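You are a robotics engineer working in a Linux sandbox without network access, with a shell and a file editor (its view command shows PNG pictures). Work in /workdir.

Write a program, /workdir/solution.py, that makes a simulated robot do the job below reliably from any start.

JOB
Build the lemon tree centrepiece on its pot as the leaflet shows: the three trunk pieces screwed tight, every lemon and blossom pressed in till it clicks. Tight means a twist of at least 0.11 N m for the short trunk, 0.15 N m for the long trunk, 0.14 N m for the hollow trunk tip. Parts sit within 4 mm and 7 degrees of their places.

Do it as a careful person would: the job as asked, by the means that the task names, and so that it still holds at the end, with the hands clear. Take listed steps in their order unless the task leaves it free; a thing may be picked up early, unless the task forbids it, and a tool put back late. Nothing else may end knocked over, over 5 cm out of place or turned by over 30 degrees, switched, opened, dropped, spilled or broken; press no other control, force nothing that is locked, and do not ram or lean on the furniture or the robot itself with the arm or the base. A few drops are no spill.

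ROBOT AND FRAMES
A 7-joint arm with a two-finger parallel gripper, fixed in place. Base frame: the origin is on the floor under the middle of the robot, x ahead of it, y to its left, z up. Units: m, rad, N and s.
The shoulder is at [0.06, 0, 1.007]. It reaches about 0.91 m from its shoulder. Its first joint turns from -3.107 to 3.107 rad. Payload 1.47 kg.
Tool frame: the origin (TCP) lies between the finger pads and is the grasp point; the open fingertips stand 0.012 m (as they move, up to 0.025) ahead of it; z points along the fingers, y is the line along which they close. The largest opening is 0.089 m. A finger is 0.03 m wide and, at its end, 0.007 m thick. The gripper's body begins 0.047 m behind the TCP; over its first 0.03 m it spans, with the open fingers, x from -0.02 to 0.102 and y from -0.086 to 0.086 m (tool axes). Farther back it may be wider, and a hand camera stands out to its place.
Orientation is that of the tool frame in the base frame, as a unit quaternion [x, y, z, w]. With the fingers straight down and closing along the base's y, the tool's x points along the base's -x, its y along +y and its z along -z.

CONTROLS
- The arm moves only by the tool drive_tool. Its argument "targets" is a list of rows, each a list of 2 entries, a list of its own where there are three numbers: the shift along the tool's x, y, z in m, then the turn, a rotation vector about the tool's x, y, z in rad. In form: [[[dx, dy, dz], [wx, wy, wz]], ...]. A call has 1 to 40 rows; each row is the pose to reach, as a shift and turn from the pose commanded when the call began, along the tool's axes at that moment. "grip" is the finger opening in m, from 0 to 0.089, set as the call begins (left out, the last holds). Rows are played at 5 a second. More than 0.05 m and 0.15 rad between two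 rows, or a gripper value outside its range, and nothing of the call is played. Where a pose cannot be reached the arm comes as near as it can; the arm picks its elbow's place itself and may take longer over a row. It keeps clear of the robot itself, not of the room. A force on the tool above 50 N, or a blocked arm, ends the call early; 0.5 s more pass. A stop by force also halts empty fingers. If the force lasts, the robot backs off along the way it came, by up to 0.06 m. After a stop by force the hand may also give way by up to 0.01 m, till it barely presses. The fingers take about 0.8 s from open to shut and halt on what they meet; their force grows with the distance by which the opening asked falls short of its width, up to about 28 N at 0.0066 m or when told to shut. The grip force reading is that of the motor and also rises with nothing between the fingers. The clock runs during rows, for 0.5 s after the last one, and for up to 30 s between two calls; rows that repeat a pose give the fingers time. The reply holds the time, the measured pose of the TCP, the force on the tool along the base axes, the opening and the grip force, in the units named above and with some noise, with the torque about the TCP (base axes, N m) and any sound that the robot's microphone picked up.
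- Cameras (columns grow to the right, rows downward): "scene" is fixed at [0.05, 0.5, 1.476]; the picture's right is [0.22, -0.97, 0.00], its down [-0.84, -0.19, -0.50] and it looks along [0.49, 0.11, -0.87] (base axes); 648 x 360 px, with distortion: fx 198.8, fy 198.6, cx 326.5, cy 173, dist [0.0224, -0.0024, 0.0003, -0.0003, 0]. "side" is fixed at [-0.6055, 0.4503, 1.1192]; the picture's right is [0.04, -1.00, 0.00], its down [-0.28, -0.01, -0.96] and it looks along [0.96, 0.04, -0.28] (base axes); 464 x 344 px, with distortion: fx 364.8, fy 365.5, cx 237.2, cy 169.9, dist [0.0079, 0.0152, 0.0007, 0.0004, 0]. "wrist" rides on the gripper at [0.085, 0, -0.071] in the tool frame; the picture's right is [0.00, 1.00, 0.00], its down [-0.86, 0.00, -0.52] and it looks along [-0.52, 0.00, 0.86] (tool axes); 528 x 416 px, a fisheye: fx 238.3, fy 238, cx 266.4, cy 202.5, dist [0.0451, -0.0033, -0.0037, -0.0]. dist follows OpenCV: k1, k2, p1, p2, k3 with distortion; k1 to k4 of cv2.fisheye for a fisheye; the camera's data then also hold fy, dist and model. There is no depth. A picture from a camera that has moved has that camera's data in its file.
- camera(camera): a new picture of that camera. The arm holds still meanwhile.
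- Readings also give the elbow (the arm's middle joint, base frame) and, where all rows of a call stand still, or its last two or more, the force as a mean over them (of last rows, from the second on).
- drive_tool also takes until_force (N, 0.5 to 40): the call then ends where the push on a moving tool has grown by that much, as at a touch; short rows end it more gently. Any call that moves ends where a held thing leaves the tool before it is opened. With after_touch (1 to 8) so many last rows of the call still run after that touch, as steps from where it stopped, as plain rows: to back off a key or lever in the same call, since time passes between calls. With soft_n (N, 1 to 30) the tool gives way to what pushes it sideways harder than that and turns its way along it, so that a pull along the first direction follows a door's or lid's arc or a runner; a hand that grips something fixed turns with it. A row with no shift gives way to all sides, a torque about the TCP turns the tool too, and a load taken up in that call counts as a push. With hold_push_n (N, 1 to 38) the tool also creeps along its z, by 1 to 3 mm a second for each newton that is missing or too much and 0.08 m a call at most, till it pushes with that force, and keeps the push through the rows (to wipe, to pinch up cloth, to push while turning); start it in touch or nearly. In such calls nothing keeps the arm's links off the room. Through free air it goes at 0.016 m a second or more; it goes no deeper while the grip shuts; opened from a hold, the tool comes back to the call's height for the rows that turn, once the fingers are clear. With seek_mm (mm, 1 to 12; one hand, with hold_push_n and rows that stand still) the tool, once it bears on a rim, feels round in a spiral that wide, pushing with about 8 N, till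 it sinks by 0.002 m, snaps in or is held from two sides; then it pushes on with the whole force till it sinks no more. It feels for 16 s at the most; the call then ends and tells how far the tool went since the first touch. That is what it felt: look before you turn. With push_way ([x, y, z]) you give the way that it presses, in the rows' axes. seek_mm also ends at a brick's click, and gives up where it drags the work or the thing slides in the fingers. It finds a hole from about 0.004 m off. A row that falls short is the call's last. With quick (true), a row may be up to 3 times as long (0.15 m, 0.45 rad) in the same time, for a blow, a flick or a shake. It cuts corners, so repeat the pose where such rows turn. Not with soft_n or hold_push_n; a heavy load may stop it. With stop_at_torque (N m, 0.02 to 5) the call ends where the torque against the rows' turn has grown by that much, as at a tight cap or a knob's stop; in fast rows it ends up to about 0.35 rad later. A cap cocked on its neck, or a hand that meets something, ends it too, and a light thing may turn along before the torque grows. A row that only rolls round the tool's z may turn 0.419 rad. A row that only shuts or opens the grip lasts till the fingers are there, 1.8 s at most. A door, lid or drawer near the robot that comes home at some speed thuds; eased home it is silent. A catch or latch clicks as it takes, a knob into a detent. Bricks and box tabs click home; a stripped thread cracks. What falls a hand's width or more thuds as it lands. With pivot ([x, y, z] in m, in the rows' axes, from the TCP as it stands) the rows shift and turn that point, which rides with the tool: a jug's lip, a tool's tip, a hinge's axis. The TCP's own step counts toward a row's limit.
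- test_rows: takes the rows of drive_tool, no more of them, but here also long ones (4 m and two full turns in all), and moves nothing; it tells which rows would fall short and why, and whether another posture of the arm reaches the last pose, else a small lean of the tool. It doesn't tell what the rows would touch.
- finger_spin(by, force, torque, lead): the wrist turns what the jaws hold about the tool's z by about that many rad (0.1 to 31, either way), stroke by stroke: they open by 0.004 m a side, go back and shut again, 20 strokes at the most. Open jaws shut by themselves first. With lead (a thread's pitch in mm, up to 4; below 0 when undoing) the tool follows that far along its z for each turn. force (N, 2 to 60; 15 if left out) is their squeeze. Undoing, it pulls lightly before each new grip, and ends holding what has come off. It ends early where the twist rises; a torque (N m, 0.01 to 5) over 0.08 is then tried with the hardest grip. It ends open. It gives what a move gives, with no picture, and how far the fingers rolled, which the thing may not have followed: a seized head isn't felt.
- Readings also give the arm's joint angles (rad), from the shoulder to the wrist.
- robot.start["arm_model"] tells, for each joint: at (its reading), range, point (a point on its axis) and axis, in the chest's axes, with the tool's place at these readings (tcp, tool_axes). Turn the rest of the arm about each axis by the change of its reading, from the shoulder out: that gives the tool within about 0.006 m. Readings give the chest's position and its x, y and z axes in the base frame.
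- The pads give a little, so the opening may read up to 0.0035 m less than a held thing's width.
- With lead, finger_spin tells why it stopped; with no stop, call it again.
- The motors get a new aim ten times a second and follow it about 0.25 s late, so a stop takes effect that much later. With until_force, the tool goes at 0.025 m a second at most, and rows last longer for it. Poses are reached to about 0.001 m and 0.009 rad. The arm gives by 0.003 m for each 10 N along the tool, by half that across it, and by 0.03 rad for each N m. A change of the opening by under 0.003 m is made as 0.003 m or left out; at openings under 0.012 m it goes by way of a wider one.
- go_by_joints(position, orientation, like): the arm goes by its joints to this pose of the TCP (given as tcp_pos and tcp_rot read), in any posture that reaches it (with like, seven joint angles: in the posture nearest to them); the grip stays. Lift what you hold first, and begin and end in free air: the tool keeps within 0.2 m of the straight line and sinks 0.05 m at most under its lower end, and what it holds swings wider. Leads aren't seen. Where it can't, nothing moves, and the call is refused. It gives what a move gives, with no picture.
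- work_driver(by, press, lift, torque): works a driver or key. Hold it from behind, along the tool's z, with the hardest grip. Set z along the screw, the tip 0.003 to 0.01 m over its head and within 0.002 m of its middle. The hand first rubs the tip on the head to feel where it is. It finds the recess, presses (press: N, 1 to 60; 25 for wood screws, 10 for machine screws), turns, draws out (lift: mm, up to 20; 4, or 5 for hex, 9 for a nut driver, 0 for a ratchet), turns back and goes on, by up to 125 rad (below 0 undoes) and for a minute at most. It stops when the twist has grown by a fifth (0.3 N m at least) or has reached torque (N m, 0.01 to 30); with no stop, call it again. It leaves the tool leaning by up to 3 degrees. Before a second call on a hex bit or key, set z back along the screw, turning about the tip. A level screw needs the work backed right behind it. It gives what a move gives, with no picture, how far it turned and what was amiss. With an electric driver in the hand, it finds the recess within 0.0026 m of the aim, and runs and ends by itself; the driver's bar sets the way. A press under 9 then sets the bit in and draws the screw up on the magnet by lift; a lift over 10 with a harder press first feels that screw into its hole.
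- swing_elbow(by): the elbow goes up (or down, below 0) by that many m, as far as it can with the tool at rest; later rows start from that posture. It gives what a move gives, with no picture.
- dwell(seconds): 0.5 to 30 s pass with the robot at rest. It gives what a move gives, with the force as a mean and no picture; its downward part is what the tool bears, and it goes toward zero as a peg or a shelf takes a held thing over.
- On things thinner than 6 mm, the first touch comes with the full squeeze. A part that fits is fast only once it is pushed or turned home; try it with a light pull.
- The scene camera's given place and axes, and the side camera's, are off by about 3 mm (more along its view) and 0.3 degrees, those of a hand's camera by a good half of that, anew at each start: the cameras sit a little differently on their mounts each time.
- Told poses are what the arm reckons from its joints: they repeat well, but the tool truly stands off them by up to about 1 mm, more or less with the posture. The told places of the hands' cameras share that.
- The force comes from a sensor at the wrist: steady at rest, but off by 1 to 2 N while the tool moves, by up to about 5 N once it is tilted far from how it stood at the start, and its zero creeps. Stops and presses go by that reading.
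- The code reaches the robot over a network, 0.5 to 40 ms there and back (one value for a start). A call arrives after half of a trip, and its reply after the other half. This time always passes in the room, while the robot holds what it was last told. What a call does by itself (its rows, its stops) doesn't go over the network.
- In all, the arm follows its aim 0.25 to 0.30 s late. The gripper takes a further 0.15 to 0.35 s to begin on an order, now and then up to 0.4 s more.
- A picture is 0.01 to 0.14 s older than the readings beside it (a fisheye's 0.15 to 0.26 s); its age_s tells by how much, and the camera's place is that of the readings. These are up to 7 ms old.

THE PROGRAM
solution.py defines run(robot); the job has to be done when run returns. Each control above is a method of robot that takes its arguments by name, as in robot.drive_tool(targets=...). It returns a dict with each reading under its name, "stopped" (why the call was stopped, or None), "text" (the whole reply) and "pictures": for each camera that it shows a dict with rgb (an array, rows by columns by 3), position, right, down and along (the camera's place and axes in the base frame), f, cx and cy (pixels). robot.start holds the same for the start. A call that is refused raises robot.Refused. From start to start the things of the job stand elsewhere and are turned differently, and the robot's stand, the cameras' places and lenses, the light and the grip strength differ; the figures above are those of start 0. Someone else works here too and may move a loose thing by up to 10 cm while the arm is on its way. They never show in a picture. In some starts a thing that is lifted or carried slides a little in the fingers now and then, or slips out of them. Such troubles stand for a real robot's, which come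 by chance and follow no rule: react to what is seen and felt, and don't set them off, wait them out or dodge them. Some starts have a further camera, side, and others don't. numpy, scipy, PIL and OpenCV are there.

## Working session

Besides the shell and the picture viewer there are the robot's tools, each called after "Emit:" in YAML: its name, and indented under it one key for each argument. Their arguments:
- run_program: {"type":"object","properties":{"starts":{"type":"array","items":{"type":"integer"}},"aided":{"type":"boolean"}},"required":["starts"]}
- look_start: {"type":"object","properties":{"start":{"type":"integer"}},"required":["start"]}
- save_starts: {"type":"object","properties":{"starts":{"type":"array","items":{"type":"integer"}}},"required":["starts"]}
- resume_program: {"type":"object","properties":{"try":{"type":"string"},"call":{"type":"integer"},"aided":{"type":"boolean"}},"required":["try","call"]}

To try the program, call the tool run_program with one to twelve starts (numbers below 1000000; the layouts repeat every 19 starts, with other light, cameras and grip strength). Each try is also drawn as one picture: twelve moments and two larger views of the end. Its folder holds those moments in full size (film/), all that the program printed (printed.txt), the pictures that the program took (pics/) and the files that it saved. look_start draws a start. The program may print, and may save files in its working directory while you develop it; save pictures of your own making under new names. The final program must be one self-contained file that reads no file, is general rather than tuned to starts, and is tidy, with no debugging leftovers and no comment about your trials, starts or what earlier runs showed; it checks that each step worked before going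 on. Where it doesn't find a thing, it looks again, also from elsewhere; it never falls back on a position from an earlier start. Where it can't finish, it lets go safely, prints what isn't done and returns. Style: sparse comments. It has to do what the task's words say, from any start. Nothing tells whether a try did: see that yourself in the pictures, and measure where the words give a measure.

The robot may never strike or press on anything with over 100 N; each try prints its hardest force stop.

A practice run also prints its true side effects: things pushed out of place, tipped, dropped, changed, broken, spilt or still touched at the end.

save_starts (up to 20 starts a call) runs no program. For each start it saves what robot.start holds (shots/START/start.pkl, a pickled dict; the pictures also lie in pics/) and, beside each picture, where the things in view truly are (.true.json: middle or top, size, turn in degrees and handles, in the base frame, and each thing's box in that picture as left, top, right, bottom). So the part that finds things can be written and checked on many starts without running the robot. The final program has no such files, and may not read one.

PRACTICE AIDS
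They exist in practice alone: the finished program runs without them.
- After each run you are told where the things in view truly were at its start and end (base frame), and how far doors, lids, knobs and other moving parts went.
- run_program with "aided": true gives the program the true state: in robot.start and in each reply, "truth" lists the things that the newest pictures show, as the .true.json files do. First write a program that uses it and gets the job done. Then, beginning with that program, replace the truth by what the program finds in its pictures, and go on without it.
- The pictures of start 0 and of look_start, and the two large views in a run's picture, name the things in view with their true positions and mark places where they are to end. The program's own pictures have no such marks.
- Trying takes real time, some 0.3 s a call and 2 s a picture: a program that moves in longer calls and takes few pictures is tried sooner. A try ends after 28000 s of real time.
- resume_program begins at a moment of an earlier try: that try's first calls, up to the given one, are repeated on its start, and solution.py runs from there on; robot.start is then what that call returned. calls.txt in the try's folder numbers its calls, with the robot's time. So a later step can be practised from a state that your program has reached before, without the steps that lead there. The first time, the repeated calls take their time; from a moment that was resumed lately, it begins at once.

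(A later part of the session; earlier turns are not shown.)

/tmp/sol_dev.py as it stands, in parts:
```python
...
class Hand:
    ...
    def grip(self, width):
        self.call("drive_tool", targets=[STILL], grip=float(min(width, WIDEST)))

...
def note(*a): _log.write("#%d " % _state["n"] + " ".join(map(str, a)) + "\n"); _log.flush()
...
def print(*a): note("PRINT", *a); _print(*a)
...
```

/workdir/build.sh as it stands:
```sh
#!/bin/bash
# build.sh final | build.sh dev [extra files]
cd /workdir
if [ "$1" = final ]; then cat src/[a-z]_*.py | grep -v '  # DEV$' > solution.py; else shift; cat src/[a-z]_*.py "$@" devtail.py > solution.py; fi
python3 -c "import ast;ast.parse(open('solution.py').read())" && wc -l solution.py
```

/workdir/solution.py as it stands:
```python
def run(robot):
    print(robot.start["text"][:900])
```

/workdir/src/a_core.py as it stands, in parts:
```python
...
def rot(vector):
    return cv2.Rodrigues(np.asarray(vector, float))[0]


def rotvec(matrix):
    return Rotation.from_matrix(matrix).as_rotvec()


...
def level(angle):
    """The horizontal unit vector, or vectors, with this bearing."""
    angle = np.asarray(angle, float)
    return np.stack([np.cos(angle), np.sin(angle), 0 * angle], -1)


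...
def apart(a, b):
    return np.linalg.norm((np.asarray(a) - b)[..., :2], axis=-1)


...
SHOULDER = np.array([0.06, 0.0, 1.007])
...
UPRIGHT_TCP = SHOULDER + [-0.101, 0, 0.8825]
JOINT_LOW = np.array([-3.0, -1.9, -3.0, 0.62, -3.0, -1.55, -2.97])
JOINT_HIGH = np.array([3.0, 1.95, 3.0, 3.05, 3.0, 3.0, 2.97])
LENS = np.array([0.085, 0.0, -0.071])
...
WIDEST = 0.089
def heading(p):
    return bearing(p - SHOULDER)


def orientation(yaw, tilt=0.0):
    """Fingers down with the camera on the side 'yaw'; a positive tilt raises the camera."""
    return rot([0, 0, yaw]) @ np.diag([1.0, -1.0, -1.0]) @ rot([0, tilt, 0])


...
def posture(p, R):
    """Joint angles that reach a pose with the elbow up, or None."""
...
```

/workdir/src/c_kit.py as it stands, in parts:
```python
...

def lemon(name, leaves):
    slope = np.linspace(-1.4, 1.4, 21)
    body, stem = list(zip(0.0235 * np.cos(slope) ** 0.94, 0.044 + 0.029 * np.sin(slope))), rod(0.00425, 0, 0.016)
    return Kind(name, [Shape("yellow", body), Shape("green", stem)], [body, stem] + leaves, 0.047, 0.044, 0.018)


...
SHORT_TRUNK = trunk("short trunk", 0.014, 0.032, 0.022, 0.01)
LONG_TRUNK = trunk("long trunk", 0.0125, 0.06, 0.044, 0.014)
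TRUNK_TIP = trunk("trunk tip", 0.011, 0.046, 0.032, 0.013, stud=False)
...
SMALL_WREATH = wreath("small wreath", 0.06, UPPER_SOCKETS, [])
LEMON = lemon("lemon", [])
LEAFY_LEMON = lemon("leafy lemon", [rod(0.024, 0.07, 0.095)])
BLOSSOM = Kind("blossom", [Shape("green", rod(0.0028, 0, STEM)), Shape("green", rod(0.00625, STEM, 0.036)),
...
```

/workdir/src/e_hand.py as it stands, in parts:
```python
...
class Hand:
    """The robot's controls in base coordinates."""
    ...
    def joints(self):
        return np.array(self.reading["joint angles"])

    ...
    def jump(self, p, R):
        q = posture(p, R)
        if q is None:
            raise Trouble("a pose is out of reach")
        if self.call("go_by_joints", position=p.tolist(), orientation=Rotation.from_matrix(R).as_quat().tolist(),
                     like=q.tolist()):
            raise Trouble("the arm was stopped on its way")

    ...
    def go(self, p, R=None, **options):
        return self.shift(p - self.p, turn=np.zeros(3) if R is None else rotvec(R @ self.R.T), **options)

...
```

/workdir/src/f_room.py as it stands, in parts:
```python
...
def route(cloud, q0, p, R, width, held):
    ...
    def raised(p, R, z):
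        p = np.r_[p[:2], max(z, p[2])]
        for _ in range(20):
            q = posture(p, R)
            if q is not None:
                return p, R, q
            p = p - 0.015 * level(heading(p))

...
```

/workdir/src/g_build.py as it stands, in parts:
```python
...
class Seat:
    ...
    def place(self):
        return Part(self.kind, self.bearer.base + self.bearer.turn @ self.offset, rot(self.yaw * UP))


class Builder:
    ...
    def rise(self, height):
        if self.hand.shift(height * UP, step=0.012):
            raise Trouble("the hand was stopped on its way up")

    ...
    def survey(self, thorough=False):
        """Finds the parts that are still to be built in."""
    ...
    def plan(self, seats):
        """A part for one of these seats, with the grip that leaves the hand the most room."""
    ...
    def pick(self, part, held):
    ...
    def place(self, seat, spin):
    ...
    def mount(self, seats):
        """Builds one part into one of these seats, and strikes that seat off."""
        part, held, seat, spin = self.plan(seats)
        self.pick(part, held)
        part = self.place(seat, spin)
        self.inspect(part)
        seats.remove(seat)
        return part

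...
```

Emit:
resume_program:
  try: "012_start21"
  call: 69

```text
start 21: the program ran to its end; ended at 95 s after 0 calls; force stops 0; side effects: none; picture: runs/013_start21/film.png
truly, at the start (base frame, m): large leaf wreath middle [0.646, -0.343, 0.755], turned 114.0 degrees; small leaf wreath middle [0.57, 0.226, 0.755], turned 80.0 degrees; short trunk middle [0.425, -0.102, 0.779], turned -2.0 degrees; long trunk middle [0.372, -0.214, 0.793], turned -76.0 degrees; hollow trunk tip middle [0.675, -0.181, 0.763], turned 100.0 degrees; lemon pick middle [0.299, 0.284, 0.777], turned 143.0 degrees; lemon pick middle [0.313, 0.1, 0.777], turned 161.0 degrees; lemon pick middle [0.394, 0.087, 0.777], turned 68.0 degrees; lemon pick middle [0.295, -0.12, 0.777], turned -56.0 degrees; lemon pick middle [0.453, 0.51, 0.777], turned 35.0 degrees; lemon pick middle [0.639, 0.063, 0.777], turned -55.0 degrees; lemon pick middle [0.37, -0.003, 0.777], turned 38.0 degrees; blossom pick middle [0.605, -0.137, 0.765], turned -2.0 degrees; blossom pick middle [0.321, -0.372, 0.765], turned -23.0 degrees; blossom pick middle [0.538, -0.18, 0.765], turned -52.0 degrees; blossom pick middle [0.487, -0.346, 0.765], turned -75.0 degrees
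truly, at the end (base frame, m): large leaf wreath middle [0.646, -0.343, 0.755], turned 114.0 degrees; small leaf wreath middle [0.57, 0.226, 0.755], turned 80.0 degrees; short trunk middle [0.425, -0.102, 0.779], turned -2.0 degrees; long trunk middle [0.374, -0.215, 0.793], turned -74.0 degrees; hollow trunk tip middle [0.675, -0.181, 0.763], turned 100.0 degrees; lemon pick middle [0.299, 0.284, 0.777], turned 143.0 degrees; lemon pick middle [0.313, 0.1, 0.777], turned 161.0 degrees; lemon pick middle [0.394, 0.087, 0.777], turned 68.0 degrees; lemon pick middle [0.299, -0.233, 0.763], turned -113.0 degrees; lemon pick middle [0.453, 0.51, 0.777], turned 35.0 degrees; lemon pick middle [0.639, 0.063, 0.777], turned -55.0 degrees; lemon pick middle [0.37, -0.003, 0.777], turned 38.0 degrees; blossom pick middle [0.605, -0.137, 0.765], turned -2.0 degrees; blossom pick middle [0.321, -0.372, 0.765], turned -23.0 degrees; blossom pick middle [0.538, -0.18, 0.765], turned -52.0 degrees; blossom pick middle [0.487, -0.346, 0.765], turned -75.0 degrees
time_s: 95.3
tcp_pos: [0.3634, -0.0854, 0.8757]
tcp_rot: [0.992, -0.13, 0.0, -0.001]
force: [-0.1, -0.1, 0.5]
mean force: [-0.1, -0.06, 0.47]
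ft_torque: [0.02, -0.03, -0.01]
width: 0.044
grasp_force: 0.1
joint angles: [-0.262, -0.4, -0.012, 2.714, -0.005, 0.827, -0.01]
elbow: [-0.0031, 0.0158, 1.297]
chest position: [0.0, 0.0001, 1.0071]
chest axes: [[1.0, 0.0, 0.0], [0.0, 1.0, 0.0], [0.0, 0.0, 1.0]]
```

```bash
cd /workdir && cat src/a_core.py src/b_view.py src/e_hand.py > solution.py && cat >> solution.py <<'E'
def run(robot):
    def show(tag):
        r=robot.camera(camera="scene"); r2=robot.camera(camera="wrist")
        T=(r.get("truth") or [])+(r2.get("truth") or [])
        print(tag, r["time_s"], [(t["centre"],t["tilt"]) for t in T if t["name"]=="lemon pick" and t["centre"][1]<-.05])
    robot.start["pictures"]=robot.camera(camera="wrist")["pictures"]
    h=Hand(robot); show("before")
    R=Rotation.from_quat([0.992, -0.13, 0.0, -0.001]).as_matrix(); p=np.array([0.3634, -0.0854, 0.8757])
    p0=h.p; R0=h.R
    for s in (.33,.66,.85,1):
        h.go(p0+s*(p-p0), rot(s*rotvec(R@R0.T))@R0, step=.045); show(s)
E
```

```text
(no output)
```

Emit:
resume_program:
  try: "012_start21"
  call: 67
  aided: true

```text
start 21: the program crashed; ended at 91 s after 3 calls; force stops 0; side effects: none; picture: runs/014_start21/film.png
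truly, at the start (base frame, m): large leaf wreath middle [0.646, -0.343, 0.755], turned 114.0 degrees; small leaf wreath middle [0.57, 0.226, 0.755], turned 80.0 degrees; short trunk middle [0.425, -0.102, 0.779], turned -2.0 degrees; long trunk middle [0.372, -0.214, 0.793], turned -76.0 degrees; hollow trunk tip middle [0.675, -0.181, 0.763], turned 100.0 degrees; lemon pick middle [0.299, 0.284, 0.777], turned 143.0 degrees; lemon pick middle [0.313, 0.1, 0.777], turned 161.0 degrees; lemon pick middle [0.394, 0.087, 0.777], turned 68.0 degrees; lemon pick middle [0.295, -0.12, 0.777], turned -56.0 degrees; lemon pick middle [0.453, 0.51, 0.777], turned 35.0 degrees; lemon pick middle [0.639, 0.063, 0.777], turned -55.0 degrees; lemon pick middle [0.37, -0.003, 0.777], turned 38.0 degrees; blossom pick middle [0.605, -0.137, 0.765], turned -2.0 degrees; blossom pick middle [0.321, -0.372, 0.765], turned -23.0 degrees; blossom pick middle [0.538, -0.18, 0.765], turned -52.0 degrees; blossom pick middle [0.487, -0.346, 0.765], turned -75.0 degrees
truly, at the end (base frame, m): large leaf wreath middle [0.646, -0.343, 0.755], turned 114.0 degrees; small leaf wreath middle [0.57, 0.226, 0.755], turned 80.0 degrees; short trunk middle [0.425, -0.102, 0.779], turned -2.0 degrees; long trunk middle [0.372, -0.214, 0.793], turned -76.0 degrees; hollow trunk tip middle [0.675, -0.181, 0.763], turned 100.0 degrees; lemon pick middle [0.299, 0.284, 0.777], turned 143.0 degrees; lemon pick middle [0.313, 0.1, 0.777], turned 161.0 degrees; lemon pick middle [0.394, 0.087, 0.777], turned 68.0 degrees; lemon pick middle [0.295, -0.12, 0.777], turned -56.0 degrees; lemon pick middle [0.453, 0.51, 0.777], turned 35.0 degrees; lemon pick middle [0.639, 0.063, 0.777], turned -55.0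 degrees; lemon pick middle [0.37, -0.003, 0.777], turned 38.0 degrees; blossom pick middle [0.605, -0.137, 0.765], turned -2.0 degrees; blossom pick middle [0.321, -0.372, 0.765], turned -23.0 degrees; blossom pick middle [0.538, -0.18, 0.765], turned -52.0 degrees; blossom pick middle [0.487, -0.346, 0.765], turned -75.0 degrees
Traceback (most recent call last):
  File "solution.py", line 322, in run
    h=Hand(robot); show("before")
                   ~~~~^^^^^^^^^^
  File "solution.py", line 320, in show
    print(tag, r["time_s"], [(t["centre"],t["tilt"]) for t in T if t["name"]=="lemon pick" and t["centre"][1]<-.05])
               ~^^^^^^^^^^
KeyError: 'time_s'
```

```bash
cd /workdir && sed -i 's/r\["time_s"\], \[(t/[(t/' solution.py
```

```text
(no output)
```

Emit:
resume_program:
  try: "012_start21"
  call: 67
  aided: true

```text
start 21: the program ran to its end; ended at 97 s after 15 calls; force stops 0; side effects: none; picture: runs/015_start21/film.png
truly, at the start (base frame, m): large leaf wreath middle [0.646, -0.343, 0.755], turned 114.0 degrees; small leaf wreath middle [0.57, 0.226, 0.755], turned 80.0 degrees; short trunk middle [0.425, -0.102, 0.779], turned -2.0 degrees; long trunk middle [0.372, -0.214, 0.793], turned -76.0 degrees; hollow trunk tip middle [0.675, -0.181, 0.763], turned 100.0 degrees; lemon pick middle [0.299, 0.284, 0.777], turned 143.0 degrees; lemon pick middle [0.313, 0.1, 0.777], turned 161.0 degrees; lemon pick middle [0.394, 0.087, 0.777], turned 68.0 degrees; lemon pick middle [0.295, -0.12, 0.777], turned -56.0 degrees; lemon pick middle [0.453, 0.51, 0.777], turned 35.0 degrees; lemon pick middle [0.639, 0.063, 0.777], turned -55.0 degrees; lemon pick middle [0.37, -0.003, 0.777], turned 38.0 degrees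; blossom pick middle [0.605, -0.137, 0.765], turned -2.0 degrees; blossom pick middle [0.321, -0.372, 0.765], turned -23.0 degrees; blossom pick middle [0.538, -0.18, 0.765], turned -52.0 degrees; blossom pick middle [0.487, -0.346, 0.765], turned -75.0 degrees
truly, at the end (base frame, m): large leaf wreath middle [0.646, -0.343, 0.755], turned 114.0 degrees; small leaf wreath middle [0.57, 0.226, 0.755], turned 80.0 degrees; short trunk middle [0.425, -0.102, 0.779], turned -2.0 degrees; long trunk middle [0.372, -0.214, 0.793], turned -76.0 degrees; hollow trunk tip middle [0.675, -0.181, 0.763], turned 100.0 degrees; lemon pick middle [0.299, 0.284, 0.777], turned 143.0 degrees; lemon pick middle [0.313, 0.1, 0.777], turned 161.0 degrees; lemon pick middle [0.394, 0.087, 0.777], turned 68.0 degrees; lemon pick middle [0.295, -0.12, 0.777], turned -56.0 degrees; lemon pick middle [0.453, 0.51, 0.777], turned 35.0 degrees; lemon pick middle [0.639, 0.063, 0.777], turned -55.0 degrees; lemon pick middle [0.37, -0.003, 0.777], turned 38.0 degrees; blossom pick middle [0.605, -0.137, 0.765], turned -2.0 degrees; blossom pick middle [0.321, -0.372, 0.765], turned -23.0 degrees; blossom pick middle [0.538, -0.18, 0.765], turned -52.0 degrees; blossom pick middle [0.487, -0.346, 0.765], turned -75.0 degrees
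before [([0.295, -0.12, 0.777], 0), ([0.295, -0.12, 0.777], 0)]
0.33 [([0.295, -0.12, 0.777], 0), ([0.295, -0.12, 0.777], 0)]
0.66 [([0.295, -0.12, 0.777], 0), ([0.295, -0.12, 0.777], 0)]
0.85 [([0.295, -0.12, 0.777], 0), ([0.295, -0.12, 0.777], 0)]
1 [([0.295, -0.12, 0.777], 0), ([0.295, -0.12, 0.777], 0)]
```

```bash
cd /workdir && ls runs/013_start21/film runs/015_start21/film; cat runs/013_start21/calls.txt | tail -3; cat src/a_core.py src/b_view.py src/e_hand.py > solution.py && cat >> solution.py <<'E'
def run(robot):
    def show(tag):
        r=robot.camera(camera="scene")
        T=(r.get("truth") or [])
        print(tag, [(t["centre"],t["tilt"]) for t in T if t["name"]=="lemon pick" and t["centre"][1]<-.05])
    robot.start["pictures"]=robot.camera(camera="wrist")["pictures"]
    h=Hand(robot); print(h.joints)
    R=Rotation.from_quat([0.992, -0.13, 0.0, -0.001]).as_matrix(); p=np.array([0.3634, -0.0854, 0.8757])
    p0=h.p; R0=h.R
    for i in range(4):
        t=h.reading["time_s"]; h.jump(p,R); print(h.reading["time_s"]-t, h.joints); show(i)
        t=h.reading["time_s"]; h.jump(p0,R0); print(h.reading["time_s"]-t, h.joints)
    print(h.reading["text"][-500:])
E
```

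```text
runs/013_start21/film:
00_0s.png
01_6s.png
02_18s.png
03_24s.png
04_30s.png
05_41s.png
06_49s.png
07_61s.png
08_67s.png
09_73s.png
10_91s.png
11_95s.png

runs/015_start21/film:
00_84s.png
01_91s.png
02_91s.png
03_91s.png
04_93s.png
05_93s.png
06_95s.png
07_95s.png
08_96s.png
09_97s.png
10_97s.png
11_97s.png
67 91.2 s drive_tool
68 94.0 s go_by_joints
69 95.3 s dwell
```

Emit:
resume_program:
  try: "012_start21"
  call: 67
  aided: true

```text
start 21: the program ran to its end; ended at 109 s after 13 calls; force stops 0; side effects: none; picture: runs/016_start21/film.png
truly, at the start (base frame, m): large leaf wreath middle [0.646, -0.343, 0.755], turned 114.0 degrees; small leaf wreath middle [0.57, 0.226, 0.755], turned 80.0 degrees; short trunk middle [0.425, -0.102, 0.779], turned -2.0 degrees; long trunk middle [0.372, -0.214, 0.793], turned -76.0 degrees; hollow trunk tip middle [0.675, -0.181, 0.763], turned 100.0 degrees; lemon pick middle [0.299, 0.284, 0.777], turned 143.0 degrees; lemon pick middle [0.313, 0.1, 0.777], turned 161.0 degrees; lemon pick middle [0.394, 0.087, 0.777], turned 68.0 degrees; lemon pick middle [0.295, -0.12, 0.777], turned -56.0 degrees; lemon pick middle [0.453, 0.51, 0.777], turned 35.0 degrees; lemon pick middle [0.639, 0.063, 0.777], turned -55.0 degrees; lemon pick middle [0.37, -0.003, 0.777], turned 38.0 degrees; blossom pick middle [0.605, -0.137, 0.765], turned -2.0 degrees; blossom pick middle [0.321, -0.372, 0.765], turned -23.0 degrees; blossom pick middle [0.538, -0.18, 0.765], turned -52.0 degrees; blossom pick middle [0.487, -0.346, 0.765], turned -75.0 degrees
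truly, at the end (base frame, m): large leaf wreath middle [0.646, -0.343, 0.755], turned 114.0 degrees; small leaf wreath middle [0.57, 0.226, 0.755], turned 80.0 degrees; short trunk middle [0.425, -0.102, 0.779], turned -2.0 degrees; long trunk middle [0.374, -0.215, 0.793], turned -74.0 degrees; hollow trunk tip middle [0.675, -0.181, 0.763], turned 100.0 degrees; lemon pick middle [0.299, 0.284, 0.777], turned 143.0 degrees; lemon pick middle [0.313, 0.1, 0.777], turned 161.0 degrees; lemon pick middle [0.394, 0.087, 0.777], turned 68.0 degrees; lemon pick middle [0.299, -0.233, 0.763], turned -113.0 degrees; lemon pick middle [0.453, 0.51, 0.777], turned 35.0 degrees; lemon pick middle [0.639, 0.063, 0.777], turned -55.0 degrees; lemon pick middle [0.37, -0.003, 0.777], turned 38.0 degrees; blossom pick middle [0.605, -0.137, 0.765], turned -2.0 degrees; blossom pick middle [0.321, -0.372, 0.765], turned -23.0 degrees; blossom pick middle [0.538, -0.18, 0.765], turned -52.0 degrees; blossom pick middle [0.487, -0.346, 0.765], turned -75.0 degrees
[ 0.799  0.108  0.024  1.712 -0.005  1.025  0.005]
2.200000000000003 [-0.267 -0.396 -0.009  2.71  -0.003  0.831 -0.009]
0 [([0.331, -0.167, 0.779], 139)]
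2.6999999999999886 [ 0.799  0.106  0.019  1.714 -0.003  1.021  0.   ]
2.8000000000000114 [-0.264 -0.396 -0.009  2.712 -0.007  0.826 -0.007]
1 [([0.299, -0.233, 0.763], 93)]
1.8999999999999915 [ 0.805  0.115  0.023  1.7   -0.01   1.033  0.009]
2.0 [-0.267 -0.4   -0.01   2.717  0.     0.822 -0.017]
2 [([0.299, -0.233, 0.763], 93)]
2.0 [ 0.791  0.117  0.037  1.696 -0.01   1.035  0.005]
1.9000000000000057 [-0.264 -0.403 -0.014  2.717 -0.003  0.824 -0.014]
3 [([0.299, -0.233, 0.763], 93)]
2.700000000000003 [ 0.771  0.106  0.051  1.716 -0.007  1.021  0.005]
time_s: 109.4
tcp_pos: [0.4557, 0.4234, 1.0694]
tcp_rot: [0.907, 0.394, 0.137, -0.059]
force: [-0.3, 0.2, 0.1]
ft_torque: [-0.04, -0.05, -0.02]
width: 0.044
grasp_force: 0.1
joint angles: [0.771, 0.106, 0.051, 1.716, -0.007, 1.021, 0.005]
elbow: [0.1181, 0.0599, 1.2929]
chest position: [0.0, 0.0001, 1.0071]
chest axes: [[1.0, 0.0, 0.0], [0.0, 1.0, 0.0], [0.0, 0.0, 1.0]]
```

```bash
cd /workdir; tail -8 runs/012_start36/log.txt | cut -c1-420; grep -E "plan" runs/012_start*/log.txt | cut -c1-150
```

```text
#175   > go_by t330 [ 371.  -356.1  941.1] F [ 0.5  0.2 -0.3] Tz 0.01 w 0.0391  
#178   > go_by t335 [ 370.7 -356.1  941.2] F [ 0.3  0.2 -0.5] Tz 0.0 w 0.0391  
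#180 measure large wreath [0.1 0.4 1. ] [-0.9  0.   1.1] 0.67 [ 0.3709 -0.3557  0.8421] | true-me [ 0.1 -0.3 -0.1] tilt 0/0.1
#180 plan long trunk [ 0.1468 -0.3135  0.7391] score 1.45 tilt -0.00
#181   > drive 0.041 t338 [ 370.7 -356.   941.2] M [ 0.3  0.2 -0.3] Tz 0.0 w 0.0421  
#181    REFUSED go_by_joints it found no way there; nothing moved
#181 PRINT Not done: go_by_joints was refused: it found no way there; nothing moved
#181 END real 396 s
runs/012_start21/log.txt:#66 plan short trunk [ 0.4248 -0.1023  0.739 ] score 1.32 tilt -0.00
runs/012_start21/log.txt:#121 plan large wreath [ 0.6459 -0.3442  0.7389] score 1.39 tilt -0.00
runs/012_start21/log.txt:#166 plan long trunk [ 0.3723 -0.2148  0.739 ] score 1.35 tilt -0.00
runs/012_start27/log.txt:#66 plan short trunk [0.5024 0.3495 0.7395] score 0.84 tilt -0.00
runs/012_start27/log.txt:#124 plan large wreath [0.7456 0.459  0.7387] score 0.83 tilt -0.52
runs/012_start27/log.txt:#182 plan long trunk [0.4691 0.3102 0.7394] score 1.35 tilt -0.00
runs/012_start32/log.txt:#66 plan short trunk [ 0.3683 -0.2459  0.7393] score 1.33 tilt -0.00
runs/012_start32/log.txt:#127 plan large wreath [ 0.6994 -0.1979  0.7393] score 1.39 tilt -0.00
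runs/012_start32/log.txt:#182 plan long trunk [0.4667 0.0913 0.7387] score 1.31 tilt -0.00
runs/012_start36/log.txt:#66 plan short trunk [ 0.5121 -0.3601  0.7388] score 1.34 tilt -0.00
runs/012_start36/log.txt:#127 plan large wreath [ 0.4061 -0.6304  0.7386] score 1.24 tilt -0.15
runs/012_start36/log.txt:#180 plan long trunk [ 0.1468 -0.3135  0.7391] score 1.45 tilt -0.00
```

```bash
cd /workdir && cat src/a_core.py src/b_view.py src/e_hand.py > solution.py && cat >> solution.py <<'E'
def run(robot):
    h=Hand(robot); out=open("log.txt","w")
    d=-1.3
    def pose(r,z,turn,tilt=0): return np.r_[(SHOULDER+r*level(d))[:2],z], orientation(d+turn,tilt)
    global JOINT_HIGH
    JOINT_HIGH[3]=3.5
    for turn,tilt in ((0,0),(1.5,0),(2.8,0),(0,-.4),(2.8,.4)):
        for z in (.78,.85,.92,1.0):
            row=[]
            h.jump(*pose(.4,max(z,.9),turn,tilt))
            for r in (.32,.29,.27,.25,.23,.21):
                q=posture(*pose(r,z,turn,tilt))
                try: h.jump(*pose(r,z,turn,tilt)); row.append("%.2f:ok(%.2f,%.2f)"%(r,h.joints[1],h.joints[3]))
                except Trouble as t:
                    row.append("%.2f:NO(%s) %s"%(r,None if q is None else q[[1,3]].round(2),str(t)[26:70])); 
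                    try: row.append(robot.test_rows(targets=[[((pose(r,z,turn,tilt)[0]-h.p)@h.R).tolist(),[0,0,0]]])["text"][:130].replace("\n"," "))
                    except Exception as e: row.append(str(e)[:80])
                    break
            out.write("turn %.1f tilt %.1f z %.2f %s\n"%(turn,tilt,z," ".join(row[-3:]))); out.flush()
E
```

```text
(no output)
```

Emit:
run_program:
  starts: [36]

```text
start 36: the program ran to its end; ended at 105 s after 113 calls; force stops 2, the hardest at 50 N; side effects: none; picture: runs/017_start36/film.png
truly, at the start (base frame, m): large leaf wreath middle [0.406, -0.63, 0.755], turned 115.0 degrees; small leaf wreath middle [0.587, -0.233, 0.755], turned -149.0 degrees; short trunk middle [0.512, -0.36, 0.779], turned -125.0 degrees; long trunk middle [0.146, -0.314, 0.793], turned -113.0 degrees; hollow trunk tip middle [0.177, -0.408, 0.763], turned 153.0 degrees; lemon pick middle [0.57, 0.159, 0.777], turned 79.0 degrees; lemon pick middle [0.483, -0.014, 0.783], turned -135.0 degrees; lemon pick middle [0.43, -0.066, 0.783], turned -135.0 degrees; lemon pick middle [0.294, -0.146, 0.777], turned 28.0 degrees; lemon pick middle [0.713, 0.064, 0.777], turned -68.0 degrees; lemon pick middle [0.277, -0.252, 0.777], turned 90.0 degrees; lemon pick middle [0.728, -0.044, 0.777], turned 171.0 degrees; blossom pick middle [0.099, -0.559, 0.765], turned -149.0 degrees; blossom pick middle [-0.046, -0.609, 0.765], turned 78.0 degrees; blossom pick middle [0.239, -0.439, 0.765], turned -148.0 degrees; blossom pick middle [0.203, -0.755, 0.765], turned 127.0 degrees
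truly, at the end (base frame, m): large leaf wreath middle [0.406, -0.63, 0.755], turned 115.0 degrees; small leaf wreath middle [0.587, -0.233, 0.755], turned -149.0 degrees; short trunk middle [0.512, -0.36, 0.779], turned -125.0 degrees; long trunk middle [0.115, -0.256, 0.752], turned -159.0 degrees; hollow trunk tip middle [0.177, -0.408, 0.763], turned 153.0 degrees; lemon pick middle [0.57, 0.159, 0.777], turned 79.0 degrees; lemon pick middle [0.483, -0.014, 0.783], turned -135.0 degrees; lemon pick middle [0.43, -0.066, 0.783], turned -135.0 degrees; lemon pick middle [0.294, -0.146, 0.777], turned 28.0 degrees; lemon pick middle [0.713, 0.064, 0.777], turned -68.0 degrees; lemon pick middle [0.277, -0.252, 0.777], turned 90.0 degrees; lemon pick middle [0.728, -0.044, 0.777], turned 171.0 degrees; blossom pick middle [0.099, -0.559, 0.765], turned -149.0 degrees; blossom pick middle [-0.046, -0.609, 0.765], turned 78.0 degrees; blossom pick middle [0.239, -0.439, 0.765], turned -148.0 degrees; blossom pick middle [0.203, -0.755, 0.765], turned 127.0 degrees
```

```bash
cd /workdir && cat runs/017_start36/log.txt | cut -c1-260
```

```text
turn 0.0 tilt 0.0 z 0.78 0.32:NO([-0.09  2.78])  way every row is in reach
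turn 0.0 tilt 0.0 z 0.85 0.25:ok(-0.62,2.95) 0.23:NO([-0.73  3.01]) it found no way there; nothing moved every row is in reach
turn 0.0 tilt 0.0 z 0.92 0.29:ok(-0.59,2.71) 0.27:NO([-0.68  2.76]) it found no way there; nothing moved every row is in reach
turn 0.0 tilt 0.0 z 1.00 0.32:ok(-0.54,2.44) 0.29:NO([-0.65  2.52]) it found no way there; nothing moved every row is in reach
turn 1.5 tilt 0.0 z 0.78 0.32:NO([-0.09  2.78])  way every row is in reach
turn 1.5 tilt 0.0 z 0.85 0.25:ok(-0.62,2.95) 0.23:NO([-0.73  3.01]) it found no way there; nothing moved every row is in reach
turn 1.5 tilt 0.0 z 0.92 0.29:ok(-0.59,2.71) 0.27:NO([-0.68  2.76]) it found no way there; nothing moved every row is in reach
turn 1.5 tilt 0.0 z 1.00 0.32:ok(-0.54,2.44) 0.29:NO([-0.65  2.52]) it found no way there; nothing moved every row is in reach
turn 2.8 tilt 0.0 z 0.78 0.25:ok(-0.33,3.02) 0.23:ok(-0.42,3.09) 0.21:ok(-0.53,3.16)
turn 2.8 tilt 0.0 z 0.85 0.25:ok(-0.63,2.96) 0.23:NO([-0.73  3.01]) it found no way there; nothing moved every row is in reach
turn 2.8 tilt 0.0 z 0.92 0.29:ok(-0.59,2.71) 0.27:NO([-0.68  2.76]) it found no way there; nothing moved every row is in reach
turn 2.8 tilt 0.0 z 1.00 0.32:ok(-0.55,2.45) 0.29:NO([-0.65  2.52]) it found no way there; nothing moved every row is in reach
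turn 0.0 tilt -0.4 z 0.78 0.25:ok(-0.03,2.67) 0.23:ok(-0.09,2.74) 0.21:ok(-0.15,2.81)
turn 0.0 tilt -0.4 z 0.85 0.25:ok(-0.23,2.62) 0.23:ok(-0.30,2.68) 0.21:ok(-0.38,2.75)
turn 0.0 tilt -0.4 z 0.92 0.25:ok(-0.36,2.51) 0.23:ok(-0.43,2.57) 0.21:ok(-0.51,2.63)
turn 0.0 tilt -0.4 z 1.00 0.25:ok(-0.43,2.33) 0.23:ok(-0.50,2.39) 0.21:ok(-0.57,2.44)
turn 2.8 tilt 0.4 z 0.78 0.32:ok(0.15,2.44) 0.29:NO(None)  every row is in reach
turn 2.8 tilt 0.4 z 0.85 0.25:ok(-0.24,2.63) 0.23:ok(-0.31,2.70) 0.21:ok(-0.39,2.76)
turn 2.8 tilt 0.4 z 0.92 0.25:ok(-0.37,2.52) 0.23:ok(-0.45,2.58) 0.21:ok(-0.53,2.64)
turn 2.8 tilt 0.4 z 1.00 0.25:ok(-0.44,2.35) 0.23:ok(-0.52,2.40) 0.21:ok(-0.59,2.45)
```

```bash
cd /workdir && python3 - <<'E'
import re
def sub(f,a,b):
    s=open(f).read(); assert s.count(a)==1,(f,a,s.count(a)); open(f,'w').write(s.replace(a,b))
sub('src/a_core.py','[-3.0, -1.9, -3.0','[-3.0, -0.58, -3.0')
sub('src/a_core.py','3.0, 3.05, 3.0','3.0, 3.1, 3.0')
sub('src/c_kit.py','0.06, 0.044, 0.014)','0.06, 0.051, 0.011)')
sub('src/c_kit.py','def lemon(name, leaves):','def lemon(name, leaves, grip_depth):')
sub('src/c_kit.py','0.047, 0.044, 0.018)','0.047, 0.044, grip_depth)')
sub('src/c_kit.py','lemon("lemon", [])','lemon("lemon", [], 0.018)')
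sub('src/c_kit.py','0.07, 0.095)])','0.07, 0.095)], 0.012)')
sub('src/f_room.py','''            p = p - 0.015 * level(heading(p))''','''            p = p + 0.015 * np.sign(0.45 - apart(p, SHOULDER)) * level(heading(p))''')
sub('src/g_build.py','''        part, held, seat, spin = self.plan(seats)
        self.pick(part, held)
        part = self.place(seat, spin)
''','''        for attempt in range(3):
            try:
                part, held, seat, spin = self.plan(seats)
                self.pick(part, held)
                break
            except Trouble as trouble:
                note("TROUBLE", trouble)
                if self.held or attempt == 2:
                    raise
                self.rise(0.05)
                self.hand.grip(WIDEST)
                self.survey()
        part = self.place(seat, spin)
''')
E
./build.sh dev
```

```text
1194 solution.py
```

Emit:
run_program:
  starts: [21,27,32,36]
  aided: true

```text
start 21: the program ran to its end; ended at 553 s after 271 calls; force stops 0; side effects: tree lemon is still touched; picture: runs/018_start21/film.png
truly, at the start (base frame, m): large leaf wreath middle [0.646, -0.343, 0.755], turned 114.0 degrees; small leaf wreath middle [0.57, 0.226, 0.755], turned 80.0 degrees; short trunk middle [0.425, -0.102, 0.779], turned -2.0 degrees; long trunk middle [0.372, -0.214, 0.793], turned -76.0 degrees; hollow trunk tip middle [0.675, -0.181, 0.763], turned 100.0 degrees; lemon pick middle [0.299, 0.284, 0.777], turned 143.0 degrees; lemon pick middle [0.313, 0.1, 0.777], turned 161.0 degrees; lemon pick middle [0.394, 0.087, 0.777], turned 68.0 degrees; lemon pick middle [0.295, -0.12, 0.777], turned -56.0 degrees; lemon pick middle [0.453, 0.51, 0.777], turned 35.0 degrees;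 lemon pick middle [0.639, 0.063, 0.777], turned -55.0 degrees; lemon pick middle [0.37, -0.003, 0.777], turned 38.0 degrees; blossom pick middle [0.605, -0.137, 0.765], turned -2.0 degrees; blossom pick middle [0.321, -0.372, 0.765], turned -23.0 degrees; blossom pick middle [0.538, -0.18, 0.765], turned -52.0 degrees; blossom pick middle [0.487, -0.346, 0.765], turned -75.0 degrees
truly, at the end (base frame, m): large leaf wreath middle [0.514, 0.01, 0.857], turned 175.0 degrees; small leaf wreath middle [0.57, 0.226, 0.755], turned 80.0 degrees; short trunk middle [0.514, 0.01, 0.849], turned 17.0 degrees; long trunk middle [0.514, 0.01, 0.925], turned 9.0 degrees; hollow trunk tip middle [0.675, -0.181, 0.763], turned 100.0 degrees; lemon pick middle [0.299, 0.284, 0.777], turned 143.0 degrees; lemon pick middle [0.313, 0.1, 0.777], turned 161.0 degrees; lemon pick middle [0.393, 0.087, 0.812], turned 68.0 degrees; lemon pick middle [0.295, -0.12, 0.777], turned -56.0 degrees; lemon pick middle [0.453, 0.51, 0.777], turned 35.0 degrees; lemon pick middle [0.639, 0.063, 0.777], turned -55.0 degrees; lemon pick middle [0.37, -0.003, 0.777], turned 38.0 degrees; blossom pick middle [0.605, -0.137, 0.765], turned -2.0 degrees; blossom pick middle [0.321, -0.372, 0.765], turned -23.0 degrees; blossom pick middle [0.538, -0.18, 0.765], turned -52.0 degrees; blossom pick middle [0.487, -0.346, 0.765], turned -75.0 degrees
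Not done: there is no free way

start 27: the program ran to its end; ended at 574 s after 290 calls; force stops 0; side effects: tree lemon is still touched; picture: runs/018_start27/film.png
truly, at the start (base frame, m): large leaf wreath middle [0.746, 0.46, 0.755], turned -110.0 degrees; small leaf wreath middle [0.36, 0.622, 0.755], turned 142.0 degrees; short trunk middle [0.503, 0.351, 0.779], turned 166.0 degrees; long trunk middle [0.47, 0.312, 0.793], turned -16.0 degrees; hollow trunk tip middle [0.35, 0.185, 0.763], turned 76.0 degrees; lemon pick middle [0.134, 0.763, 0.777], turned -17.0 degrees; lemon pick middle [0.04, 0.526, 0.777], turned 56.0 degrees; lemon pick middle [0.209, 0.641, 0.777], turned -175.0 degrees; lemon pick middle [0.296, 0.473, 0.777], turned -44.0 degrees; lemon pick middle [0.141, 0.382, 0.777], turned -101.0 degrees; lemon pick middle [0.303, 0.738, 0.777], turned 1.0 degrees; lemon pick middle [0.343, 0.324, 0.777], turned 18.0 degrees; blossom pick middle [0.687, 0.002, 0.765], turned -83.0 degrees; blossom pick middle [0.431, 0.208, 0.765], turned 25.0 degrees; blossom pick middle [0.593, -0.009, 0.765], turned 67.0 degrees; blossom pick middle [0.423, 0.132, 0.765], turned 54.0 degrees
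truly, at the end (base frame, m): large leaf wreath middle [0.428, 0.441, 0.857], turned -148.0 degrees; small leaf wreath middle [0.36, 0.622, 0.755], turned 142.0 degrees; short trunk middle [0.427, 0.441, 0.849], turned 121.0 degrees; long trunk middle [0.427, 0.441, 0.925], turned 77.0 degrees; hollow trunk tip middle [0.35, 0.185, 0.763], turned 76.0 degrees; lemon pick middle [0.134, 0.763, 0.777], turned -17.0 degrees; lemon pick middle [0.04, 0.526, 0.777], turned 56.0 degrees; lemon pick middle [0.209, 0.641, 0.777], turned -175.0 degrees; lemon pick middle [0.296, 0.473, 0.812], turned -44.0 degrees; lemon pick middle [0.141, 0.382, 0.777], turned -101.0 degrees; lemon pick middle [0.303, 0.738, 0.777], turned 1.0 degrees; lemon pick middle [0.343, 0.324, 0.777], turned 18.0 degrees; blossom pick middle [0.687, 0.002, 0.765], turned -83.0 degrees; blossom pick middle [0.431, 0.208, 0.765], turned 25.0 degrees; blossom pick middle [0.593, -0.009, 0.765], turned 67.0 degrees; blossom pick middle [0.423, 0.132, 0.765], turned 54.0 degrees
Not done: there is no free way

start 32: the program ran to its end; ended at 998 s after 587 calls; force stops 0; side effects: none; picture: runs/018_start32/film.png
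truly, at the start (base frame, m): large leaf wreath middle [0.699, -0.199, 0.755], turned 178.0 degrees; small leaf wreath middle [0.576, 0.452, 0.755], turned 8.0 degrees; short trunk middle [0.367, -0.246, 0.779], turned -80.0 degrees; long trunk middle [0.466, 0.09, 0.793], turned -54.0 degrees; hollow trunk tip middle [0.609, 0.011, 0.763], turned 118.0 degrees; lemon pick middle [0.452, 0.327, 0.777], turned -16.0 degrees; lemon pick middle [0.351, 0.532, 0.783], turned -90.0 degrees; lemon pick middle [0.351, 0.458, 0.783], turned -90.0 degrees; lemon pick middle [0.345, 0.129, 0.777], turned 100.0 degrees; lemon pick middle [0.427, 0.532, 0.783], turned -90.0 degrees; lemon pick middle [0.335, 0.231, 0.777], turned 31.0 degrees; lemon pick middle [0.63, 0.641, 0.777], turned 109.0 degrees; blossom pick middle [0.466, -0.105, 0.765], turned -162.0 degrees; blossom pick middle [0.387, 0.004, 0.765], turned 160.0 degrees; blossom pick middle [0.476, -0.033, 0.765], turned 156.0 degrees; blossom pick middle [0.514, 0.041, 0.765], turned 178.0 degrees
truly, at the end (base frame, m): large leaf wreath middle [0.514, 0.211, 0.857], turned -95.0 degrees; small leaf wreath middle [0.576, 0.452, 0.755], turned 8.0 degrees; short trunk middle [0.514, 0.21, 0.849], turned 0.0 degrees; long trunk middle [0.514, 0.21, 0.925], turned 66.0 degrees; hollow trunk tip middle [0.609, 0.011, 0.763], turned 118.0 degrees; lemon pick middle [0.52, 0.273, 0.881], turned -61.0 degrees; lemon pick middle [0.351, 0.532, 0.783], turned -90.0 degrees; lemon pick middle [0.577, 0.205, 0.881], turned -135.0 degrees; lemon pick middle [0.451, 0.216, 0.881], turned 174.0 degrees; lemon pick middle [0.427, 0.532, 0.783], turned -90.0 degrees; lemon pick middle [0.508, 0.148, 0.881], turned -104.0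 degrees; lemon pick middle [0.63, 0.641, 0.777], turned 109.0 degrees; blossom pick middle [0.466, -0.105, 0.765], turned -162.0 degrees; blossom pick middle [0.387, 0.004, 0.765], turned 160.0 degrees; blossom pick middle [0.476, -0.033, 0.765], turned 156.0 degrees; blossom pick middle [0.514, 0.041, 0.765], turned 178.0 degrees
Not done: no blossom can be reached

start 36: the program ran to its end; ended at 573 s after 284 calls; force stops 0; side effects: tree lemon is still touched; picture: runs/018_start36/film.png
truly, at the start (base frame, m): large leaf wreath middle [0.406, -0.63, 0.755], turned 115.0 degrees; small leaf wreath middle [0.587, -0.233, 0.755], turned -149.0 degrees; short trunk middle [0.512, -0.36, 0.779], turned -125.0 degrees; long trunk middle [0.146, -0.314, 0.793], turned -113.0 degrees; hollow trunk tip middle [0.177, -0.408, 0.763], turned 153.0 degrees; lemon pick middle [0.57, 0.159, 0.777], turned 79.0 degrees; lemon pick middle [0.483, -0.014, 0.783], turned -135.0 degrees; lemon pick middle [0.43, -0.066, 0.783], turned -135.0 degrees; lemon pick middle [0.294, -0.146, 0.777], turned 28.0 degrees; lemon pick middle [0.713, 0.064, 0.777], turned -68.0 degrees; lemon pick middle [0.277, -0.252, 0.777], turned 90.0 degrees; lemon pick middle [0.728, -0.044, 0.777], turned 171.0 degrees; blossom pick middle [0.099, -0.559, 0.765], turned -149.0 degrees; blossom pick middle [-0.046, -0.609, 0.765], turned 78.0 degrees; blossom pick middle [0.239, -0.439, 0.765], turned -148.0 degrees; blossom pick middle [0.203, -0.755, 0.765], turned 127.0 degrees
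truly, at the end (base frame, m): large leaf wreath middle [0.371, -0.356, 0.857], turned 121.0 degrees; small leaf wreath middle [0.587, -0.233, 0.755], turned -149.0 degrees; short trunk middle [0.371, -0.356, 0.849], turned -124.0 degrees; long trunk middle [0.371, -0.356, 0.925], turned -102.0 degrees; hollow trunk tip middle [0.177, -0.408, 0.763], turned 153.0 degrees; lemon pick middle [0.57, 0.159, 0.777], turned 79.0 degrees; lemon pick middle [0.41, -0.405, 0.934], turned 180.0 degrees; lemon pick middle [0.43, -0.066, 0.783], turned -135.0 degrees; lemon pick middle [0.294, -0.146, 0.777], turned 28.0 degrees; lemon pick middle [0.713, 0.064, 0.777], turned -68.0 degrees; lemon pick middle [0.277, -0.252, 0.777], turned 90.0 degrees; lemon pick middle [0.728, -0.044, 0.777], turned 171.0 degrees; blossom pick middle [0.099, -0.559, 0.765], turned -149.0 degrees; blossom pick middle [-0.046, -0.609, 0.765], turned 78.0 degrees; blossom pick middle [0.239, -0.439, 0.765], turned -148.0 degrees; blossom pick middle [0.203, -0.755, 0.765], turned 127.0 degrees
Not done: the large wreath is not where it was
```

```bash
cd /workdir; for s in 21 27 36; do echo == $s; tail -12 runs/018_start$s/log.txt | cut -c1-200; done; grep -E "END|plan|pressed|TROUBLE|peck" runs/018_start32/log.txt | cut -c1-130
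```

```text
== 21
#263 measure lemon [-0.1  0.3  0.2] [0. 0. 0.] 0.62 [0.3943 0.0859 0.7396] | true-me [-0.3  1.1  0.4] tilt 0/0.0
#263 measure lemon [ 0.2 -0.1 -0.1] [0. 0. 0.] 0.74 [0.3944 0.0857 0.7394] | true-me [-0.4  1.3  0.6] tilt 0/0.0
#264   > drive 6 t546 [394.   85.4 788.3] M [-0.2  0.4  0.1] Tz 0.0 w 0.0624  
#265   > drive 6 t547 [394.   85.4 788.3] M [-0.3  0.4  0.1] Tz 0.0 w 0.0624  
#266   > drive 6 t548 [394.8  86.2 788.1] M [-0.4  0.4  0.2] Tz 0.0 w 0.0624  
#267   > drive 6 t549 [394.8  86.2 788.2] M [-0.4  0.4  0.2] Tz 0.0 w 0.0624  
#268   > drive 0.0 t551 [394.4  85.7 788.2] M [0.  0.1 0.3] Tz 0.0 w 0.0472  
#269   > drive t552 [393.5  85.5 823.4] F [-0.4  0.1 -0.5] Tz -0.01 w 0.0472  
#271 held True [ 0.   0.4 -0. ] [ 3.7 -0.6 -0. ] 0.62 | true-me [-0.6  1.4  0.2] tilt 0/0.2
#271 held False [-0.3  0.5 -0.1] [ 2.6 -9.7 -0. ] 0.61 | true-me [-0.6  1.3  0.1] tilt 0/0.6
#271 PRINT Not done: there is no free way
#271 END real 633 s
== 27
#281   > go_by t564 [295.7 473.3 850.3] F [0.1 0.1 0. ] Tz -0.02 w 0.0624  
#283 measure lemon [-0.3  0.2  0. ] [0. 0. 0.] 0.70 [0.2957 0.4732 0.7398] | true-me [ 0.3 -0.2  0.2] tilt 0/0.0
#283 measure lemon [ 0.9  0.7 -0.3] [0. 0. 0.] 0.75 [0.296  0.4731 0.7393] | true-me [-0.  -0.1  0.7] tilt 0/0.0
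#284   > drive 6 t568 [295.9 472.8 788.2] M [0.7 0.2 0.1] Tz -0.01 w 0.0624  
#286 measure lemon [ 0.5 -0.2 -0.2] [0. 0. 0.] 0.59 [0.2965 0.4729 0.7391] | true-me [-0.5  0.1  0.9] tilt 0/0.0
#286 measure lemon [ 0.9  0.7 -0.3] [0. 0. 0.] 0.68 [0.2961 0.473  0.7393] | true-me [-0.1 -0.   0.7] tilt 0/0.0
#287   > drive 0.0 t571 [295.9 472.8 788.3] M [0.7 0.1 0.2] Tz -0.01 w 0.0467  
#288   > drive t572 [295.9 473.2 823.5] F [0.4 0.1 0. ] Tz -0.02 w 0.0467  
#290 held True [-0.1 -0.2  0. ] [-1.6  0.8 -0.3] 0.51 | true-me [-0.1 -0.   0.7] tilt 0/0.1
#290 held False [-0.7 -0.3  0.5] [-1.4 -2.6 -0. ] 0.53 | true-me [-0.6  0.2  1.2] tilt 0/0.2
#290 PRINT Not done: there is no free way
#290 END real 683 s
== 36
#276   > drive 6 t563 [483.1 -12.9 793.9] M [ 0.4 -0.4  0. ] Tz 0.0 w 0.0623  
#277   > drive 0.0 t565 [483.  -12.9 794.1] M [ 0.2 -0.4  0.2] Tz -0.01 w 0.0467  
#278   > drive t566 [482.3 -13.  829. ] F [ 0.2  0.1 -0.6] Tz 0.0 w 0.0467  
#280 held True [-0.  -0.1 -0. ] [-1.2  0.2  0.1] 0.43 | true-me [-0.2  0.2  1.2] tilt 0/0.1
#280 held False [-0.1 -0.1  0. ] [-0.8 -1.1 -0. ] 0.43 | true-me [-0.1  0.2  1.2] tilt 0/0.1
#281   > go_by t570 [482.4 -12.8 888.8] F [ 0.1 -0.4  0.1] Tz 0.0 w 0.0467  
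#282   > go_by t572 [ 410.7 -405.5  945.5] F [ 0.3 -0.2 -0.5] Tz 0.0 w 0.0467  
#284 held True [ 0.1 -0.1 -0. ] [-0.1 -0.3 -0.1] 0.48 | true-me [-0.3 -0.2  0.2] tilt 0/0.2
#284 held False [ 0.6 -0.1 -0.3] [ 0.   8.8 -0.1] 0.48 | true-me [-0.4 -0.1  0. ] tilt 0/0.6
#284 measure large wreath [-0.4 -0.6 -0.1] [ 0.   0.  19.5] 0.07 [ 0.3704 -0.3567  0.8405] | true-me [0.6 0.7 1.5] tilt 0/0.1
#284 PRINT Not done: the large wreath is not where it was
#284 END real 655 s
#66 plan short trunk [ 0.3678 -0.2458  0.7391] score 1.33 tilt -0.00
#101 peck 0 [ 0.2 -0.  -4.5] [0.11 0.34 0.45]
#132 plan large wreath [ 0.6996 -0.1981  0.7386] score 1.39 tilt -0.00
#166 peck 0 [ 0.1 -0.  -5.4] [0.09 0.12 0.06]
#186 plan long trunk [0.4661 0.0914 0.7386] score 1.36 tilt -0.00
#223 peck 0 [ 0.3  0.1 -5. ] [ 0.19 -0.44 -0.18]
#256 plan lemon [0.3506 0.4593 0.7447] score 1.37 tilt -0.00
#288 peck 0 [ 0.1 -0.  -4.3] [-0.13  0.06 -0.6 ]
#301 pressed [ 1.3  1.  -0.7] [-4.13 -1.66 20.3 ]
#309 plan lemon [0.4513 0.3287 0.7388] score 1.16 tilt -0.00
#351 peck 0 [-0.1  0.  -5.2] [ 0.23 -0.25 -0.43]
#362 pressed [ 0.5  0.8 -0.6] [-3.19 -2.23 18.15]
#370 plan lemon [0.3344 0.2324 0.7387] score 1.33 tilt -0.00
#406 peck 0 [-0.4 -0.1 -0.7] [-0.65  0.07  1.93]
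#412 peck 1 [0.8 0.6 0.4] [ 0.45 -0.35  1.96]
#417 peck 2 [-0.3 -0.2 -0.4] [-1.2  -0.34  3.1 ]
#424 peck 3 [ 0.8 -0.7  0.5] [-0.08 -0.9   3.34]
#432 peck 4 [-0.2 -0.  -0.5] [-0.68  0.05  1.67]
#439 peck 5 [0.2 0.5 0.1] [-0.56 -0.29  2.24]
#445 peck 6 [ 0.6 -0.8  0.5] [ 0.13 -0.1   1.54]
#454 peck 7 [-0.9  0.3 -4.9] [ 0.25 -0.12  0.42]
#464 pressed [ 0.2 -0.5 -0.1] [-1.43 -1.89 17.56]
#472 plan lemon [0.3448 0.1297 0.7384] score 1.31 tilt -0.00
#508 peck 0 [-0.4  0.  -4.2] [-0.08 -0.41 -0.02]
#521 pressed [-0.1  1.  -0.8] [-4.27 -2.42 21.85]
#529 TROUBLE no blossom can be reached
#558 TROUBLE no blossom can be reached
#587 TROUBLE no blossom can be reached
#587 END real 1385 s
```

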